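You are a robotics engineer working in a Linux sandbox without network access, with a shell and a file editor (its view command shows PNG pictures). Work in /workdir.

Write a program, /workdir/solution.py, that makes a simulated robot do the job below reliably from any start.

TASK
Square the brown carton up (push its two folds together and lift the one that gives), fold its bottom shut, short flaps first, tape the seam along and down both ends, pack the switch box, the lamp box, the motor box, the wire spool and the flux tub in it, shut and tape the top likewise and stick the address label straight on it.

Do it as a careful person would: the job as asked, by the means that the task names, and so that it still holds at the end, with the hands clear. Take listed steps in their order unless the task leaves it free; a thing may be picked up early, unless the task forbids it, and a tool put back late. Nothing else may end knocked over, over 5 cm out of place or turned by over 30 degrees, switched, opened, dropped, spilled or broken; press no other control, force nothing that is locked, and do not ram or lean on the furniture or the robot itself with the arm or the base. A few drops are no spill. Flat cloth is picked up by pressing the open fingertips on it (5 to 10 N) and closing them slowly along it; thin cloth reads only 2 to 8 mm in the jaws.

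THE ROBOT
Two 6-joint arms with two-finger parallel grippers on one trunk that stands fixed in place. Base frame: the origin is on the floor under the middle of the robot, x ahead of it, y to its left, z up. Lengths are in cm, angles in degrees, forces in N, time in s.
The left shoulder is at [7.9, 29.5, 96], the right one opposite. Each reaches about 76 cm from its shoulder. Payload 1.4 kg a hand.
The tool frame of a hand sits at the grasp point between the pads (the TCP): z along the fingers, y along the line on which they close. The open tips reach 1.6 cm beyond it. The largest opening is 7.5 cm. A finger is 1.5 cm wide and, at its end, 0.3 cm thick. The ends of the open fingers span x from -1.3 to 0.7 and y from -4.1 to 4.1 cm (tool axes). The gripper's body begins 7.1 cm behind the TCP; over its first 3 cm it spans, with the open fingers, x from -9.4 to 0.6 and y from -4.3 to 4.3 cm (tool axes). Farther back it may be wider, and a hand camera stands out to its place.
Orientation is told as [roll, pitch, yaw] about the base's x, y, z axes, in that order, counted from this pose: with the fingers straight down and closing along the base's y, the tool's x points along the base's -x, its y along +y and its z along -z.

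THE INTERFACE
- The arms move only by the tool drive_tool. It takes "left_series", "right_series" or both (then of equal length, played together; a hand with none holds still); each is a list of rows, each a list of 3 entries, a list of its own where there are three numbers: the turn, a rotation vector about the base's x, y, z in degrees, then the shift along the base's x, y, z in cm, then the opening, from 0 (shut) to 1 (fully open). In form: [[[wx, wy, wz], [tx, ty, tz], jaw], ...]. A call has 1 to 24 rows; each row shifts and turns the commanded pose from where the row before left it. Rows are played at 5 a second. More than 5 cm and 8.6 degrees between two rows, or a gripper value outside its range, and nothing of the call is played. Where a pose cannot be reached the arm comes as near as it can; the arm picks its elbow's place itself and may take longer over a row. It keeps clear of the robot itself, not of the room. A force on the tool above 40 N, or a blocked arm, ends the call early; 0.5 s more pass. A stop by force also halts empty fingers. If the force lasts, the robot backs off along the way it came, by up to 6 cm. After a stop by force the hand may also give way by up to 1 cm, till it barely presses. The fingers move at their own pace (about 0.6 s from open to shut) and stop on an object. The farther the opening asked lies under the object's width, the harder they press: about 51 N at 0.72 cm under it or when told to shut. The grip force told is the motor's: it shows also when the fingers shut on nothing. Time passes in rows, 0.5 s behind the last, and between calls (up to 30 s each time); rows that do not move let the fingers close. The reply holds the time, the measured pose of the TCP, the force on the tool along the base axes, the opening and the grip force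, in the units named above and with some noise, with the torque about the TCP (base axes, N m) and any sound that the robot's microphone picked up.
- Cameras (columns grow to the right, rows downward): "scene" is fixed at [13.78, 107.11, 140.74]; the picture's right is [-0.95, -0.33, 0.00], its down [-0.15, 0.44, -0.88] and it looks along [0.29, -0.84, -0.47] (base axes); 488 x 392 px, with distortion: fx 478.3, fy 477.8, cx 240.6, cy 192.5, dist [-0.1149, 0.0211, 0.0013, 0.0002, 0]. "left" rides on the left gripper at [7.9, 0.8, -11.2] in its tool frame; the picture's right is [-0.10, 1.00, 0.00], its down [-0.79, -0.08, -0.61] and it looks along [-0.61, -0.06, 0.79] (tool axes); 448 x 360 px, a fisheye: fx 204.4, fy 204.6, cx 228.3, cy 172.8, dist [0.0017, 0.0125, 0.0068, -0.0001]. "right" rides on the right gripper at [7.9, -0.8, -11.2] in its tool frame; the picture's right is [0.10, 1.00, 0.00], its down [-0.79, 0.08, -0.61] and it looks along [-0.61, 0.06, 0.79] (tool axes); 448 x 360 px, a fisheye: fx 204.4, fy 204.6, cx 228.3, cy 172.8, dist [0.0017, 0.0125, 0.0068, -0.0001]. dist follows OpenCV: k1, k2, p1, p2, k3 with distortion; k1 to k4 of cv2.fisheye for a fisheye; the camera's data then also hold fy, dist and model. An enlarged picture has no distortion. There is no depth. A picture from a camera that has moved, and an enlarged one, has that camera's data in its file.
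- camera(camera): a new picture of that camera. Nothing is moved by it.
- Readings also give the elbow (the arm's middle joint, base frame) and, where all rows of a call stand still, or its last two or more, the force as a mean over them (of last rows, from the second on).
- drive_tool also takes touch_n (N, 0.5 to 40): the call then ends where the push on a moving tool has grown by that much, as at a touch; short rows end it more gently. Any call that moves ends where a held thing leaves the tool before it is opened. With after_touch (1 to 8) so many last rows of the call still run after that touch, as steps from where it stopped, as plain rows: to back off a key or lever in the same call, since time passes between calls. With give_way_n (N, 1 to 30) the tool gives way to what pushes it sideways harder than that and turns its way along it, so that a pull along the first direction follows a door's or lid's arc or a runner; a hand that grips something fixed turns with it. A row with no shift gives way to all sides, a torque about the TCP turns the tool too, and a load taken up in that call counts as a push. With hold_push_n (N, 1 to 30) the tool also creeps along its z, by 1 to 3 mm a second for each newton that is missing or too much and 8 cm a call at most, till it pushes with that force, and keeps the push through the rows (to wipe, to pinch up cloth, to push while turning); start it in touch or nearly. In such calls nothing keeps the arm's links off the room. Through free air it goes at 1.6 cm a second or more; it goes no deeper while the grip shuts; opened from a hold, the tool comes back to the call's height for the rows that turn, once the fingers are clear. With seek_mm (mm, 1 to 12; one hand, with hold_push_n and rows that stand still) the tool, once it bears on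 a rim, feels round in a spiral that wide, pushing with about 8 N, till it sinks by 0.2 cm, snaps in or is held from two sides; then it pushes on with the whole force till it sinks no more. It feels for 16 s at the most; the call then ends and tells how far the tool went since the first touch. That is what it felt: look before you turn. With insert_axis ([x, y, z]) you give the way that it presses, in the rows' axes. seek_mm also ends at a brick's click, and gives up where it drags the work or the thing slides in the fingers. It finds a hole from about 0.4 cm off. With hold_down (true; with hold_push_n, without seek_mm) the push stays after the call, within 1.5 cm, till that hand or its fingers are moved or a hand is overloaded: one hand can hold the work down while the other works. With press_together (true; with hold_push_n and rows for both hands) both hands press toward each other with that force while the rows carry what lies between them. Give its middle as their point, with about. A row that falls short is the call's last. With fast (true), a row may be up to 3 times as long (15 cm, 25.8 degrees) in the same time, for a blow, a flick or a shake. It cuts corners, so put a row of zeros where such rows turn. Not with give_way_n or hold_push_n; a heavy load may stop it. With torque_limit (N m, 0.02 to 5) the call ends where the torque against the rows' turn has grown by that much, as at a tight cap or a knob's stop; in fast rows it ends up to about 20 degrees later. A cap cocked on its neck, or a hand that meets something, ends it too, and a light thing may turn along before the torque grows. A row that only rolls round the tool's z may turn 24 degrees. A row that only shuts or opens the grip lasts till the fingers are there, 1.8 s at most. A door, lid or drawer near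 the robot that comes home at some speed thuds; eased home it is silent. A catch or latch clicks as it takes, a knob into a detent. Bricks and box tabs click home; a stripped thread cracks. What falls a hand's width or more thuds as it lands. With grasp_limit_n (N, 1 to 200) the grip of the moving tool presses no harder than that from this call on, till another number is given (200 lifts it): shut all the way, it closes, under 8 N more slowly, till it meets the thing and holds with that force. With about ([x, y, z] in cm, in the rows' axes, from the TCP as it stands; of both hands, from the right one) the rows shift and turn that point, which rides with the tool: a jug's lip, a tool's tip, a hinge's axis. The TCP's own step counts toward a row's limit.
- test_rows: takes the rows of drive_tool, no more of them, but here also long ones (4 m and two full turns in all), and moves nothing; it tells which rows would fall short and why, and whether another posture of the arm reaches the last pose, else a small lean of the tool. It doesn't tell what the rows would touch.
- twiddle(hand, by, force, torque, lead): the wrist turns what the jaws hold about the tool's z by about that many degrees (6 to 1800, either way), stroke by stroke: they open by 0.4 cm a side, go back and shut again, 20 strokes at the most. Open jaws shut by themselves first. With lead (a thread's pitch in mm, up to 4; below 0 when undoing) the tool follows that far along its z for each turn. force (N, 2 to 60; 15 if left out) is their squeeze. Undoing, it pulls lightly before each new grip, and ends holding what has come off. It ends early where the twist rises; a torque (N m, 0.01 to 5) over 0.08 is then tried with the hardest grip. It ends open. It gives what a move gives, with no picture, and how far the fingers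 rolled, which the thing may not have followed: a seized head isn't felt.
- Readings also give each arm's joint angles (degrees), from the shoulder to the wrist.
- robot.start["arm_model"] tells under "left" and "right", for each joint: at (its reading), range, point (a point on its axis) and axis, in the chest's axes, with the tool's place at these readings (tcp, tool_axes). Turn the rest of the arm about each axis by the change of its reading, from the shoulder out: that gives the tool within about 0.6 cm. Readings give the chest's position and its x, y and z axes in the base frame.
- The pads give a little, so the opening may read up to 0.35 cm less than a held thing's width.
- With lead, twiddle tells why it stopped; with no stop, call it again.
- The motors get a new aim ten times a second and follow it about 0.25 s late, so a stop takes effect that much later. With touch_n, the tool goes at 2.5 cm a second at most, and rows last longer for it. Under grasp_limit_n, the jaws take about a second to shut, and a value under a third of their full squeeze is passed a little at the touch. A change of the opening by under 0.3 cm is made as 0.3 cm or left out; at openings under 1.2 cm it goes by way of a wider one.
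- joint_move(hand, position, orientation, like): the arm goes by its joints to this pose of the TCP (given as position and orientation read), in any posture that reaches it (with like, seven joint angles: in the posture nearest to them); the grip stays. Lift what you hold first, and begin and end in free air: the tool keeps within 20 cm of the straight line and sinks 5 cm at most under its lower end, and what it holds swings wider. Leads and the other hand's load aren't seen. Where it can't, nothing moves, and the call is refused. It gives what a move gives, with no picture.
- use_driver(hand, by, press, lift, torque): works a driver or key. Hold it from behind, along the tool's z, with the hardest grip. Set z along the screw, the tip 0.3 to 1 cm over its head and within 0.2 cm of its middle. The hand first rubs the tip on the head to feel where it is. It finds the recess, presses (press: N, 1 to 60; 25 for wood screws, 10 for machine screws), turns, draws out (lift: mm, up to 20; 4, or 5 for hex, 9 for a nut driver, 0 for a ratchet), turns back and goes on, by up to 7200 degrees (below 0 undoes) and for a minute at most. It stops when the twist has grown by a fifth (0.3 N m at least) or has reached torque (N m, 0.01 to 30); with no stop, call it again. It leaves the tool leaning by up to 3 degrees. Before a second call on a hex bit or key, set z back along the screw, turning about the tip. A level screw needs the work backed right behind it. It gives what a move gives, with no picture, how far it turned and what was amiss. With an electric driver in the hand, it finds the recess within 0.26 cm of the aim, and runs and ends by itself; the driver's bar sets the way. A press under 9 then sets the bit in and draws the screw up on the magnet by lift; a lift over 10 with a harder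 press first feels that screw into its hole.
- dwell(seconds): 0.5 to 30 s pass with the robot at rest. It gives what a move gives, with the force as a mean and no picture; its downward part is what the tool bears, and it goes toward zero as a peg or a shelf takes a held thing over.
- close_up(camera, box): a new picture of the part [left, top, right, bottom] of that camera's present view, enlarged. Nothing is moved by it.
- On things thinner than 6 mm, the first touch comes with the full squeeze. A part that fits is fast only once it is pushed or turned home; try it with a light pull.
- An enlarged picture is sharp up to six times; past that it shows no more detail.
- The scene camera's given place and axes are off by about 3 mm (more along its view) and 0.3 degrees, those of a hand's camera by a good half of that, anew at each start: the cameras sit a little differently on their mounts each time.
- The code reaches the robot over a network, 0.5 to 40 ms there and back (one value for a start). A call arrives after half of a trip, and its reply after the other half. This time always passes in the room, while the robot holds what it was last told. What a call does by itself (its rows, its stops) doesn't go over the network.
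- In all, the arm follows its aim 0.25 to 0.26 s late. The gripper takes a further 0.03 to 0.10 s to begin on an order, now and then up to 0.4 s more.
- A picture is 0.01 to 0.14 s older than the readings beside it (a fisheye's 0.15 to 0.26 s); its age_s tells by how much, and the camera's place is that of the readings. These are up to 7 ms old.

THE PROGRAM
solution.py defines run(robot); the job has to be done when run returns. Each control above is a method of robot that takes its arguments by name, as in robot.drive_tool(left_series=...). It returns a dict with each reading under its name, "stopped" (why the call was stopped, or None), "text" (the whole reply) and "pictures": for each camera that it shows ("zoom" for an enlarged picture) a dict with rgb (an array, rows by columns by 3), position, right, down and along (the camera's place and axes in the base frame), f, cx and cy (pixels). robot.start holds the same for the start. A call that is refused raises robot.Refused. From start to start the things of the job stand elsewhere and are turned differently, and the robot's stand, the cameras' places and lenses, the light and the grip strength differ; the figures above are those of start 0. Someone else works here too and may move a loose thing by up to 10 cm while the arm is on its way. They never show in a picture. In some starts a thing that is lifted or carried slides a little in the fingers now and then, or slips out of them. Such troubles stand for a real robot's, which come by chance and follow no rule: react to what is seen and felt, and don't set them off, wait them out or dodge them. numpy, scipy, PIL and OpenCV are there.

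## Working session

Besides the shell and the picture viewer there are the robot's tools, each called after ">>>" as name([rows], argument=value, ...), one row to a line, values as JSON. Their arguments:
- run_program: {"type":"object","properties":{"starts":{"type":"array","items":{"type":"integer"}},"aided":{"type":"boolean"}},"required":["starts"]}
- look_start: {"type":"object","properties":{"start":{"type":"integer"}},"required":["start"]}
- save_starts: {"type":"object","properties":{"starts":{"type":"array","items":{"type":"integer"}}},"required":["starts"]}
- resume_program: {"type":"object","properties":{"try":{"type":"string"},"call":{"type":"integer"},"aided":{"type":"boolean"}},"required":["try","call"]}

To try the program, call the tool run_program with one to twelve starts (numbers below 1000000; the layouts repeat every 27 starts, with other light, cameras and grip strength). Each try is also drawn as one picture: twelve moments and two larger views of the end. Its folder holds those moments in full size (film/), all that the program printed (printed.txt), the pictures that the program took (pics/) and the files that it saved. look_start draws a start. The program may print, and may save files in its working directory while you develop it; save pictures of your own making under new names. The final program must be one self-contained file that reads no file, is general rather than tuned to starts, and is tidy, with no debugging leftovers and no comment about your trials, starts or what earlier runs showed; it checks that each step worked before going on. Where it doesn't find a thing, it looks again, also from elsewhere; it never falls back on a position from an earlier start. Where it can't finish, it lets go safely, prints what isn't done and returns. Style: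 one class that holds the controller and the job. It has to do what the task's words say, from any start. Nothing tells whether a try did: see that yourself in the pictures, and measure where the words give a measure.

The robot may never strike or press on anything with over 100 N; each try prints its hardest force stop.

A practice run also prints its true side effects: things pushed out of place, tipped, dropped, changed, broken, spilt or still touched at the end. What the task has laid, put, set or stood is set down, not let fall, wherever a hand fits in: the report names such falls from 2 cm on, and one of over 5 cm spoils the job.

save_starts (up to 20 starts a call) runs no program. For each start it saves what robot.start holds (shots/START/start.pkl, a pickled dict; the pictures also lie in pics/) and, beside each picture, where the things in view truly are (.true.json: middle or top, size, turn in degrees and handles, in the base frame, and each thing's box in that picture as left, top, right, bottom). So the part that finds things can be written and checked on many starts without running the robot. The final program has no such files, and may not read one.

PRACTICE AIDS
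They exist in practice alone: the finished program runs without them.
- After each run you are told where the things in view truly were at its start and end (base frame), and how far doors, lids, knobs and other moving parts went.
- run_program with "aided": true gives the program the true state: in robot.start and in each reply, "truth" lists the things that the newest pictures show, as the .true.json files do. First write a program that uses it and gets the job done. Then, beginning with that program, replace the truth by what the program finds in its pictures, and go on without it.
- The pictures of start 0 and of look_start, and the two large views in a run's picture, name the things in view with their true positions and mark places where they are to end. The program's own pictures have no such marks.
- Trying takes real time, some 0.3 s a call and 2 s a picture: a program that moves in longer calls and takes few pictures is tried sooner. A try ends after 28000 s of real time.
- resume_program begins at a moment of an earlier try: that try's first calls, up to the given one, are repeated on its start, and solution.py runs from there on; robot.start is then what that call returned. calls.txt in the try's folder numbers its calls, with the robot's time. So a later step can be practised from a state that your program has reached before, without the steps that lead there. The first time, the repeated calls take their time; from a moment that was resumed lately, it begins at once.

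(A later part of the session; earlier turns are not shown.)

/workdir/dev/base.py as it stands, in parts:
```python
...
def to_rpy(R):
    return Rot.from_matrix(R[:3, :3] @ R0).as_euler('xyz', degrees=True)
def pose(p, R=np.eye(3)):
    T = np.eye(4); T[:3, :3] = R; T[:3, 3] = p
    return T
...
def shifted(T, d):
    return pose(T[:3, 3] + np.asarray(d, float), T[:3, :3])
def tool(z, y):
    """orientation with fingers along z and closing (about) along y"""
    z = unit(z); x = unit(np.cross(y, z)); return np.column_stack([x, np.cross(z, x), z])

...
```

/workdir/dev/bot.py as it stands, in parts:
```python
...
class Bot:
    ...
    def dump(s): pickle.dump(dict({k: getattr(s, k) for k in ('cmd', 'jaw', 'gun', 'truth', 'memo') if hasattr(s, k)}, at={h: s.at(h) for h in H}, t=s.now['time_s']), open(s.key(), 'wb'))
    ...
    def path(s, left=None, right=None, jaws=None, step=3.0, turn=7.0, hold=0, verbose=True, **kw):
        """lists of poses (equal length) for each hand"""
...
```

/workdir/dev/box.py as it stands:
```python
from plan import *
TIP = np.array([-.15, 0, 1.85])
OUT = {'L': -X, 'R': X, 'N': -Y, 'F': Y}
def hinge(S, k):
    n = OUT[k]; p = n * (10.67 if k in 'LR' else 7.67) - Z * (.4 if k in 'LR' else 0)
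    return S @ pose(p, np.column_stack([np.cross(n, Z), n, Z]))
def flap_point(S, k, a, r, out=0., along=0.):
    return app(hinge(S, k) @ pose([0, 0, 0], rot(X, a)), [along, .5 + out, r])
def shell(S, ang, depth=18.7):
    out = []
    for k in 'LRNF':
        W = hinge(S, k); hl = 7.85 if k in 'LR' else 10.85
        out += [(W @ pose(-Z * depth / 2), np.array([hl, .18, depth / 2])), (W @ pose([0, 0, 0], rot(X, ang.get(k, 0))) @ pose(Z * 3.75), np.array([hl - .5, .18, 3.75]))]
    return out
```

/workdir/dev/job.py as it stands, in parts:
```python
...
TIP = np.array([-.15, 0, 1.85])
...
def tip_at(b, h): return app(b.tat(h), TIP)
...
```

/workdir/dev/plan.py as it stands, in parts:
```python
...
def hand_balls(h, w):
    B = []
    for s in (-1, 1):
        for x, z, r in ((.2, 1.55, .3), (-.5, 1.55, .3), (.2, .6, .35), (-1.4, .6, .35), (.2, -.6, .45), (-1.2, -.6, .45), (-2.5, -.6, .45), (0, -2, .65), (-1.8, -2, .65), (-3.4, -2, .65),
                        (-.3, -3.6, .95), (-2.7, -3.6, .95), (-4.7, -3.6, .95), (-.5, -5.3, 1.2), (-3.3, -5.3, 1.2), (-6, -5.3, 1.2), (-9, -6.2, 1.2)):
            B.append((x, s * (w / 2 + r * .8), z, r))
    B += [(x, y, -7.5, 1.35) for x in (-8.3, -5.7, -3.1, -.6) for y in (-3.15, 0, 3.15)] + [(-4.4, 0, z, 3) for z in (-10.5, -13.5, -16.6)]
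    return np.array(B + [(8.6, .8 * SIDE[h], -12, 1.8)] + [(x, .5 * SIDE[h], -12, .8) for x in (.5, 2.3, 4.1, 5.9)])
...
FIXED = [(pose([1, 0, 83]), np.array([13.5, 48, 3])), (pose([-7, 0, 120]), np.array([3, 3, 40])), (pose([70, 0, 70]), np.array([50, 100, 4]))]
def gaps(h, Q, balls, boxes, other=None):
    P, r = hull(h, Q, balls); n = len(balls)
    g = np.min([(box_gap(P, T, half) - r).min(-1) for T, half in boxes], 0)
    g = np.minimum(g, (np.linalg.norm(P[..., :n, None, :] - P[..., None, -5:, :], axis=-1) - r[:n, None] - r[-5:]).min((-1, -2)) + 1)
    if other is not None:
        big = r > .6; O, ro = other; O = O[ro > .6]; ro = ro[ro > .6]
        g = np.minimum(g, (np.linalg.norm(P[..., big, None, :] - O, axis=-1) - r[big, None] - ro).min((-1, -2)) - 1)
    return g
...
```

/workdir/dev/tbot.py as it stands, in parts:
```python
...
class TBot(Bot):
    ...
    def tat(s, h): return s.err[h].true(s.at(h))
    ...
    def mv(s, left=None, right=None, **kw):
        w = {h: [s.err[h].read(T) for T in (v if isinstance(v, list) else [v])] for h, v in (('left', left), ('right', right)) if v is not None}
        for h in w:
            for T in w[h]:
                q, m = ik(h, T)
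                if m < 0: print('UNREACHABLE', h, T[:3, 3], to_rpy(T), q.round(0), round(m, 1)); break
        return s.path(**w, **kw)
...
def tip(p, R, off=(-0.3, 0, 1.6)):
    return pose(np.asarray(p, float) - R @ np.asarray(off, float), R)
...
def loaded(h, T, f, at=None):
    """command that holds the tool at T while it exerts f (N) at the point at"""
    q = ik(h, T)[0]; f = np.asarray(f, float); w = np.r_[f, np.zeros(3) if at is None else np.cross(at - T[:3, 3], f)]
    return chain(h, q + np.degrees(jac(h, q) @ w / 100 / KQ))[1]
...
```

>>> resume_program(try="059_start1", call=222, aided=true)

```text
start 1: the program ran to its end; ended at 392 s after 40 calls; force stops 0; side effects: parcel goods was pushed out of place; picture: runs/061_start1/film.png
truly, at the start (base frame, cm): brown carton middle [52.3, 15.6, 74.2], turned -91.0 degrees; switch box middle [48.6, 40.3, 75.6], turned -82.0 degrees; brown carton inside top [47.3, 15.6, 81.8], turned -91.0 degrees; lamp box middle [56.7, 44.7, 75.7], turned 7.0 degrees; motor box middle [56.8, 37.1, 76.1], turned 2.0 degrees; wire spool middle [40.8, 43.7, 75.8], turned 95.0 degrees; flux tub middle [41.6, 35.7, 76.3], turned -85.0 degrees; address label middle [60.3, -36.1, 81.5], turned -87.0 degrees; brown carton back bottom flap middle [42.8, 0.7, 75.1], turned to 0.0 degrees (shut 90.0, open 0.0); brown carton front bottom flap middle [42.9, 15.7, 74.2], turned to 0.0 degrees (shut 90.0, open 0.0); brown carton left bottom flap middle [43.3, 18.7, 74.8], turned to 0.0 degrees (shut 90.0, open 0.0); brown carton back wall middle [52.1, 0.6, 75.1], turned to 178.0 degrees (shut 90.0, open 0.0); brown carton left wall middle [52.3, 18.6, 74.8], turned to 2.0 degrees (shut 90.0, open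 0.0); order tray middle [49.1, 40.3, 74.6], turned -85.0 degrees; blue tape gun middle [51.7, -18.1, 76.9], turned 11.0 degrees; brown carton back top flap middle [61.5, 0.5, 75.1], turned to 0.0 degrees (shut 90.0, open 0.0)
truly, at the end (base frame, cm): brown carton middle [49.5, -6.8, 87.1], turned -33.0 degrees; switch box middle [48.7, 51.7, 75.6], turned -81.0 degrees; brown carton inside top [53.6, -0.3, 92.1], turned -33.0 degrees; lamp box middle [56.6, 58.8, 75.7], turned 5.0 degrees; motor box middle [56.1, 54.8, 76.1], turned 3.0 degrees; wire spool middle [40.9, 54.9, 75.8], turned 96.0 degrees; flux tub middle [41.7, 47.5, 76.3], turned -73.0 degrees; address label middle [60.3, -36.1, 81.5], turned -87.0 degrees; brown carton left bottom flap middle [47.9, 3.3, 92.3], turned to 91.0 degrees (shut 90.0, open 0.0); brown carton left wall middle [44.7, 5.4, 87.1], turned to 89.4 degrees (shut 90.0, open 0.0); brown carton front bottom flap middle [51.5, -3.6, 92.7], turned to 90.3 degrees (shut 90.0, open 0.0); brown carton front top flap middle [49.5, -6.7, 77.8], turned to 1.2 degrees (shut 90.0, open 0.0); brown carton back bottom flap middle [55.8, 2.9, 92.7], turned to 90.4 degrees (shut 90.0, open 0.0); brown carton left top flap middle [44.7, 5.4, 78.2], turned to 0.0 degrees (shut 90.0, open 0.0); brown carton back wall middle [57.9, 6.1, 87.1], turned to 90.6 degrees (shut 90.0, open 0.0); brown carton back top flap middle [57.9, 6.1, 77.8], turned to -0.7 degrees (shut 90.0, open 0.0)
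truly, parts that move: brown carton back bottom flap turns from 90 (shut) to 0 (open) degrees: 0 at the start, 0 to 90.5 on the way, 90.4 at the end; brown carton front bottom flap turns from 90 (shut) to 0 (open) degrees: 0 at the start, 0 to 90.3 on the way, 90.3 at the end; brown carton left bottom flap turns from 90 (shut) to 0 (open) degrees: 0 at the start, 0 to 92.6 on the way, 91 at the end; brown carton back wall turns from 90 (shut) to 0 (open) degrees: 178 at the start, 90.6 to 178 on the way, 90.6 at the end; brown carton left wall turns from 90 (shut) to 0 (open) degrees: 2 at the start, 2 to 89.4 on the way, 89.4 at the end; brown carton back top flap turns from 90 (shut) to 0 (open) degrees: 0 at the start, -2.6 to 4.2 on the way, -0.7 at the end; brown carton left top flap turns from 90 (shut) to 0 (open) degrees: 0 at the start, 0 to 0 on the way, 0 at the end; brown carton front top flap turns from 90 (shut) to 0 (open) degrees: 1.2 at the start, 1.2 to 1.2 on the way, 1.2 at the end
13.1
UNREACHABLE left [41.68  5.06 98.  ] [-11.47  -0.89 -29.98] [ 31.  60.  14. 105.  79.   1.] -16.8
   SHORT ['left hand out of reach, approached as far as the arm can: row 6 (row 6: joint 4 at its end (1 is at the shoulder); short by 0.2 cm and 5.0 degrees)']
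UNREACHABLE left [42.45  5.35 91.43] [ -9.19   1.45 -30.49] [31. 57. 36. 89. 81.  0.] -0.5
UNREACHABLE left [43.3   4.85 90.66] [ -9.2    1.42 -30.49] [31. 63. 27. 92. 81.  0.] -3.9
   SHORT ['left hand out of reach, approached as far as the arm can: row 2 (row 2: joint 4 at its end (1 is at the shoulder); short by 0.7 cm and 0.0 degrees)']
UNREACHABLE left [42.45  5.35 91.43] [ -9.19   1.45 -30.49] [31. 57. 36. 89. 81.  0.] -0.5
roll 10   0.5/ 0.6 F-8.5 |   1.5/ 1.6 F-8.1 |   1.1/ 1.6 F 2.7 |   1.4/ 1.6 F-5.6 18.9
UNREACHABLE left [43.    4.53 94.2 ] [-11.19  -3.33 -29.8 ] [30. 54. 34. 88. 79.  1.] -0.4
   SHORT ['left hand out of reach, approached as far as the arm can: row 2 (row 2: joint 4 at its end (1 is at the shoulder); short by 1.8 cm and 1.0 degrees)']
UNREACHABLE left [43.38  4.88 97.81] [-36.32  -1.15 -29.81] [ 22.  65.  14. 106.  54. -10.] -18.0
   SHORT ['left hand out of reach, approached as far as the arm can: row 1 (row 1: joint 4 at its end (1 is at the shoulder); short by 0.6 cm and 3.0 degrees)']
UNREACHABLE left [44.39  6.4  89.93] [-29.68  -0.3  -31.88] [ 22.  66.  27.  93.  61. -11.] -4.5
   SHORT ['left hand out of reach, approached as far as the arm can: row 5 (row 5: joint 4 at its end (1 is at the shoulder); short by 0.8 cm and 3.0 degrees)']
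UNREACHABLE left [44.5   5.98 89.09] [-29.67  -0.21 -31.85] [ 23.  67.  27.  91.  61. -11.] -3.4
   SHORT ['left hand out of reach, approached as far as the arm can: row 5 (row 5: joint 4 at its end (1 is at the shoulder); short by 0.8 cm and 1.0 degrees)']
UNREACHABLE left [44.39  6.4  89.93] [-29.68  -0.3  -31.88] [ 22.  66.  27.  93.  61. -11.] -4.5
   SHORT ['left hand out of reach, approached as far as the arm can: row 6 (row 6: joint 4 at its end (1 is at the shoulder); short by 0.8 cm and 2.0 degrees)']
roll 35   0.3/ 0.4 F-3.4 |   1.6/ 1.7 F-17.4 |   0.4/ 1.0 F-0.7 |   1.0/ 1.6 F-10.6 11.6
UNREACHABLE left [44.27  4.64 94.22] [-33.9   -6.24 -29.9 ] [22. 58. 32. 89. 56. -9.] -0.6
   SHORT ['left hand out of reach, approached as far as the arm can: row 2 (row 2: joint 4 at its end (1 is at the shoulder); short by 1.7 cm and 3.0 degrees)']
open -40  -0.2/ 0.8 F-10.1 |   3.0/ 4.0 F-9.7 |   2.6/ 4.0 F 0.1 |   0.2/ 3.5 F-1.9 13.1
```

```bash
cd /workdir; grep -v "UNREACH\|SHORT" runs/061_start1/printed.txt
```

```text
STATE nearest 38 0.12298347544579145
vertical   0.0/ 0.0 F-8.0 |   2.1/ 2.1 F-10.0 |   1.6/ 2.1 F 5.6 |   2.0/ 2.1 F-2.9 17.7
pitch -10  -0.7/ 0.0 F 0.8 |  -0.6/ 0.0 F-9.0 |  -0.8/ 0.0 F 5.1 |  -0.7/ 0.0 F-3.5 14.3
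pitch -40   1.0/ 0.0 F-0.6 |   3.6/ 0.0 F-2.0 |  -1.2/ 0.0 F 2.7 |   1.1/ 0.0 F-2.2 13.1
roll 10   0.5/ 0.6 F-8.5 |   1.5/ 1.6 F-8.1 |   1.1/ 1.6 F 2.7 |   1.4/ 1.6 F-5.6 18.9
roll 35   0.3/ 0.4 F-3.4 |   1.6/ 1.7 F-17.4 |   0.4/ 1.0 F-0.7 |   1.0/ 1.6 F-10.6 11.6
open -40  -0.2/ 0.8 F-10.1 |   3.0/ 4.0 F-9.7 |   2.6/ 4.0 F 0.1 |   0.2/ 3.5 F-1.9 13.1
```

```bash
cd /workdir; cat > solution.py <<'E'
import sys; sys.path.insert(0,'/workdir/dev')
from job import *
def run(robot):
    b=TBot(robot,1); h='left'; p=np.array([39,27,74.1])
    b.mv(left=shifted(b.tat(h),[-2,6,6]),verbose=False)
    b.mv(left=tip(p+Z*6,rpy(-20,-10,0),TIP),verbose=False)
    for r,pt,jaw in ((0,0,0),(0,-15,0),(0,-25,0),(0,-35,0),(0,-45,0),(0,-35,.6),(0,-45,.6),(0,15,0),(-15,0,0),(-25,0,0),(-40,0,0),(-25,-15,0),(-25,0,.1)):
        R=rpy(r,pt,0); b.mv(left=tip(p+Z*2,R,TIP),jaws={h:jaw},verbose=False); out=[]
        for d in (0,3,-3):
            q=p+Y*d; b.mv(left=loaded(h,tip(q,R,TIP),-Z*10,q),step=1.5,verbose=False); out.append((tip_at(b,h)[1],b.F(h)[1]))
        print(r,pt,jaw,'travel %.1f of 6'%(out[1][0]-out[2][0]),'F %.1f %.1f N %.1f'%(out[1][1],out[2][1],b.F(h)[2]),'z %.2f'%tip_at(b,h)[2],to_rpy(b.tat(h)).round(0)); b.mv(left=[b.tat(h),tip(p+Z*2,R,TIP)],verbose=False)
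    b.dump()
E
```

```text
(no output)
```

>>> resume_program(try="059_start1", call=222, aided=true)

```text
start 1: the program ran to its end; ended at 418 s after 67 calls; force stops 10, the hardest at 51 N; side effects: parcel goods was pushed out of place; picture: runs/062_start1/film.png
truly, at the start (base frame, cm): brown carton middle [52.3, 15.6, 74.2], turned -91.0 degrees; switch box middle [48.6, 40.3, 75.6], turned -82.0 degrees; brown carton inside top [47.3, 15.6, 81.8], turned -91.0 degrees; lamp box middle [56.7, 44.7, 75.7], turned 7.0 degrees; motor box middle [56.8, 37.1, 76.1], turned 2.0 degrees; wire spool middle [40.8, 43.7, 75.8], turned 95.0 degrees; flux tub middle [41.6, 35.7, 76.3], turned -85.0 degrees; address label middle [60.3, -36.1, 81.5], turned -87.0 degrees; brown carton back bottom flap middle [42.8, 0.7, 75.1], turned to 0.0 degrees (shut 90.0, open 0.0); brown carton front bottom flap middle [42.9, 15.7, 74.2], turned to 0.0 degrees (shut 90.0, open 0.0); brown carton left bottom flap middle [43.3, 18.7, 74.8], turned to 0.0 degrees (shut 90.0, open 0.0); brown carton back wall middle [52.1, 0.6, 75.1], turned to 178.0 degrees (shut 90.0, open 0.0); brown carton left wall middle [52.3, 18.6, 74.8], turned to 2.0 degrees (shut 90.0, open 0.0); order tray middle [49.1, 40.3, 74.6], turned -85.0 degrees; blue tape gun middle [51.7, -18.1, 76.9], turned 11.0 degrees; brown carton back top flap middle [61.5, 0.5, 75.1], turned to 0.0 degrees (shut 90.0, open 0.0)
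truly, at the end (base frame, cm): brown carton middle [41.7, -4.2, 87.1], turned -31.0 degrees; switch box middle [48.7, 51.7, 75.6], turned -81.0 degrees; lamp box middle [56.6, 58.8, 75.7], turned 5.0 degrees; motor box middle [56.1, 54.8, 76.1], turned 3.0 degrees; wire spool middle [40.9, 54.9, 75.8], turned 96.0 degrees; flux tub middle [41.7, 47.5, 76.3], turned -73.0 degrees; address label middle [60.3, -36.1, 81.5], turned -87.0 degrees; brown carton front top flap middle [41.8, -4.1, 77.8], turned to 1.4 degrees (shut 90.0, open 0.0); brown carton front bottom flap middle [43.7, -0.9, 92.7], turned to 90.3 degrees (shut 90.0, open 0.0); brown carton left wall middle [36.5, 7.9, 87.1], turned to 89.4 degrees (shut 90.0, open 0.0); brown carton left top flap middle [36.5, 7.9, 78.2], turned to 0.0 degrees (shut 90.0, open 0.0); brown carton left bottom flap middle [39.8, 5.9, 92.3], turned to 90.0 degrees (shut 90.0, open 0.0); brown carton back bottom flap middle [47.7, 5.7, 92.7], turned to 90.2 degrees (shut 90.0, open 0.0); brown carton back wall middle [49.7, 9.0, 87.1], turned to 90.6 degrees (shut 90.0, open 0.0); brown carton back top flap middle [49.7, 9.0, 77.8], turned to -1.0 degrees (shut 90.0, open 0.0); order tray middle [49.2, 51.8, 74.6], turned -84.0 degrees
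truly, parts that move: brown carton back bottom flap turns from 90 (shut) to 0 (open) degrees: 0 at the start, 0 to 90.2 on the way, 90.2 at the end; brown carton front bottom flap turns from 90 (shut) to 0 (open) degrees: 0 at the start, 0 to 90.3 on the way, 90.3 at the end; brown carton left bottom flap turns from 90 (shut) to 0 (open) degrees: 0 at the start, 0 to 90 on the way, 90 at the end; brown carton back wall turns from 90 (shut) to 0 (open) degrees: 178 at the start, 90.6 to 178 on the way, 90.6 at the end; brown carton left wall turns from 90 (shut) to 0 (open) degrees: 2 at the start, 2 to 89.4 on the way, 89.4 at the end; brown carton back top flap turns from 90 (shut) to 0 (open) degrees: 0 at the start, -1 to 0 on the way, -1 at the end; brown carton front top flap turns from 90 (shut) to 0 (open) degrees: 1.4 at the start, 1.4 to 1.4 on the way, 1.4 at the end; brown carton left top flap turns from 90 (shut) to 0 (open) degrees: 0 at the start, 0 to 0 on the way, 0 at the end
0 0 0 travel 1.4 of 6 F -5.3 5.1 N 7.6 z 73.50 [ 5.  0. -0.]
0 -15 0 travel 0.6 of 6 F -4.1 7.3 N 9.0 z 73.68 [  8. -12.  -1.]
0 -25 0 travel 0.6 of 6 F -6.0 5.1 N 16.6 z 73.74 [  7. -20.  -2.]
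0 -35 0 travel 0.6 of 6 F -4.3 4.6 N 28.0 z 73.83 [  8. -30.  -3.]
0 -45 0 travel -0.4 of 6 F 0.4 0.3 N 2.6 z 74.41 [ 10. -45.  -4.]
0 -35 0.6 travel 0.7 of 6 F -7.5 4.3 N 29.0 z 73.82 [  6. -30.  -2.]
0 -45 0.6 travel -0.0 of 6 F 0.8 -0.5 N 1.5 z 74.54 [  4. -44.  -2.]
0 15 0 travel 0.7 of 6 F -5.7 6.9 N 9.8 z 73.58 [ 4. 15.  0.]
-15 0 0 travel 0.7 of 6 F -6.5 8.1 N 11.3 z 73.52 [-6.  1.  0.]
-25 0 0 travel 0.7 of 6 F -5.7 10.3 N 15.7 z 73.55 [-16.  -0.   0.]
-40 0 0 travel 0.7 of 6 F -5.8 12.6 N 16.8 z 73.60 [-32.   0.   1.]
-25 -15 0 travel 0.7 of 6 F -5.5 10.7 N 17.9 z 73.73 [-16. -12.  -0.]
-25 0 0.1 travel 0.7 of 6 F -5.9 9.3 N 15.0 z 73.68 [-17.   0.   0.]
```

```bash
cd /workdir; cat > t10.py <<'E'
import sys; sys.path.insert(0,'/workdir/dev')
from job import *
import itertools
def lying(c,yaw,s,goal,yaw1,length=5.95,lift=0):
    """frame: x along seam, z toward the open end, y up when lying"""
    a=90*s; R=rot(Z,yaw+(yaw1-yaw)*s)@rot(X,90-a); z=74+7.85*np.cos(np.radians(a))+length*np.sin(np.radians(a))+lift*s
    return pose(np.r_[np.array(c)+(np.array(goal)-c)*s,z],R)
def boxes(K): return [(K@pose([0,0,3.6]),np.array([10.85,7.85,9.5]))]
for h in H:
 for c,yaw in (((47,5),-31),((47,5),-45),((47,5),-60),((46,10),-90),((50,0),-90)):
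  for goal,yaw1 in (((44,2),-40),):
    res=[]
    for along,off,fl,dn in itertools.product((-6,-3,0,3,6),range(-65,66,10),(1,-1),(0,12,22)):
        z=np.array([np.sin(np.radians(off)),0,-np.cos(np.radians(off))]); R=tool(z,fl*Y); P=np.array([along,7.67,13.1-1.3])
        ms=[];gs=[]
        B=hand_balls(h,0); B=B[B[:,2]<-3]
        for s,back in ((0,5),(0,0),(.25,0),(.5,0),(.75,0),(1,0),(1,4)):
            K=lying(c,yaw,s,goal,yaw1); Rr=rot(X,-dn*(1-s))@R; T=K@pose(P-Rr[:,2]*back,Rr); q,m=ik(h,T); ms.append(m)
            if m<0: break
            gs.append(float(gaps(h,q,B,FIXED+boxes(K))))
        if min(ms)>0: res.append((min(min(ms)/5,min(gs)*2)-dn/30,along,off,fl,dn,round(min(ms)),round(min(gs),1)))
    print(h,c,yaw,[r[1:] for r in sorted(res)[::-1][:4]])
E
python3 t10.py
```

```text
left (47, 5) -31 [(-3, 35, 1, 22, 14, 0.9), (0, 35, 1, 22, 10, 0.9), (-6, 35, 1, 22, 11, 0.9), (0, 45, 1, 12, 8, 0.5)]
left (47, 5) -45 [(0, 25, 1, 22, 18, 1.1), (-3, 25, 1, 22, 18, 1.1), (3, 25, 1, 22, 15, 1.1), (-6, 25, 1, 22, 18, 1.1)]
left (47, 5) -60 [(0, 25, 1, 12, 13, 1.1), (-3, 25, 1, 12, 12, 1.1), (3, 25, 1, 12, 14, 1.1), (-6, 25, 1, 12, 11, 1.1)]
left (46, 10) -90 [(0, 15, 1, 22, 8, 1.3), (6, 25, 1, 12, 6, 1.1), (3, 25, 1, 22, 8, 1.1), (0, 15, 1, 12, 5, 1.3)]
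left (50, 0) -90 [(-3, 15, 1, 12, 18, 1.3), (-6, 15, 1, 12, 16, 1.3), (0, 25, 1, 12, 15, 1.1), (3, 25, 1, 12, 15, 1.1)]
right (47, 5) -31 []
right (47, 5) -45 []
right (47, 5) -60 []
right (46, 10) -90 []
right (50, 0) -90 []
```

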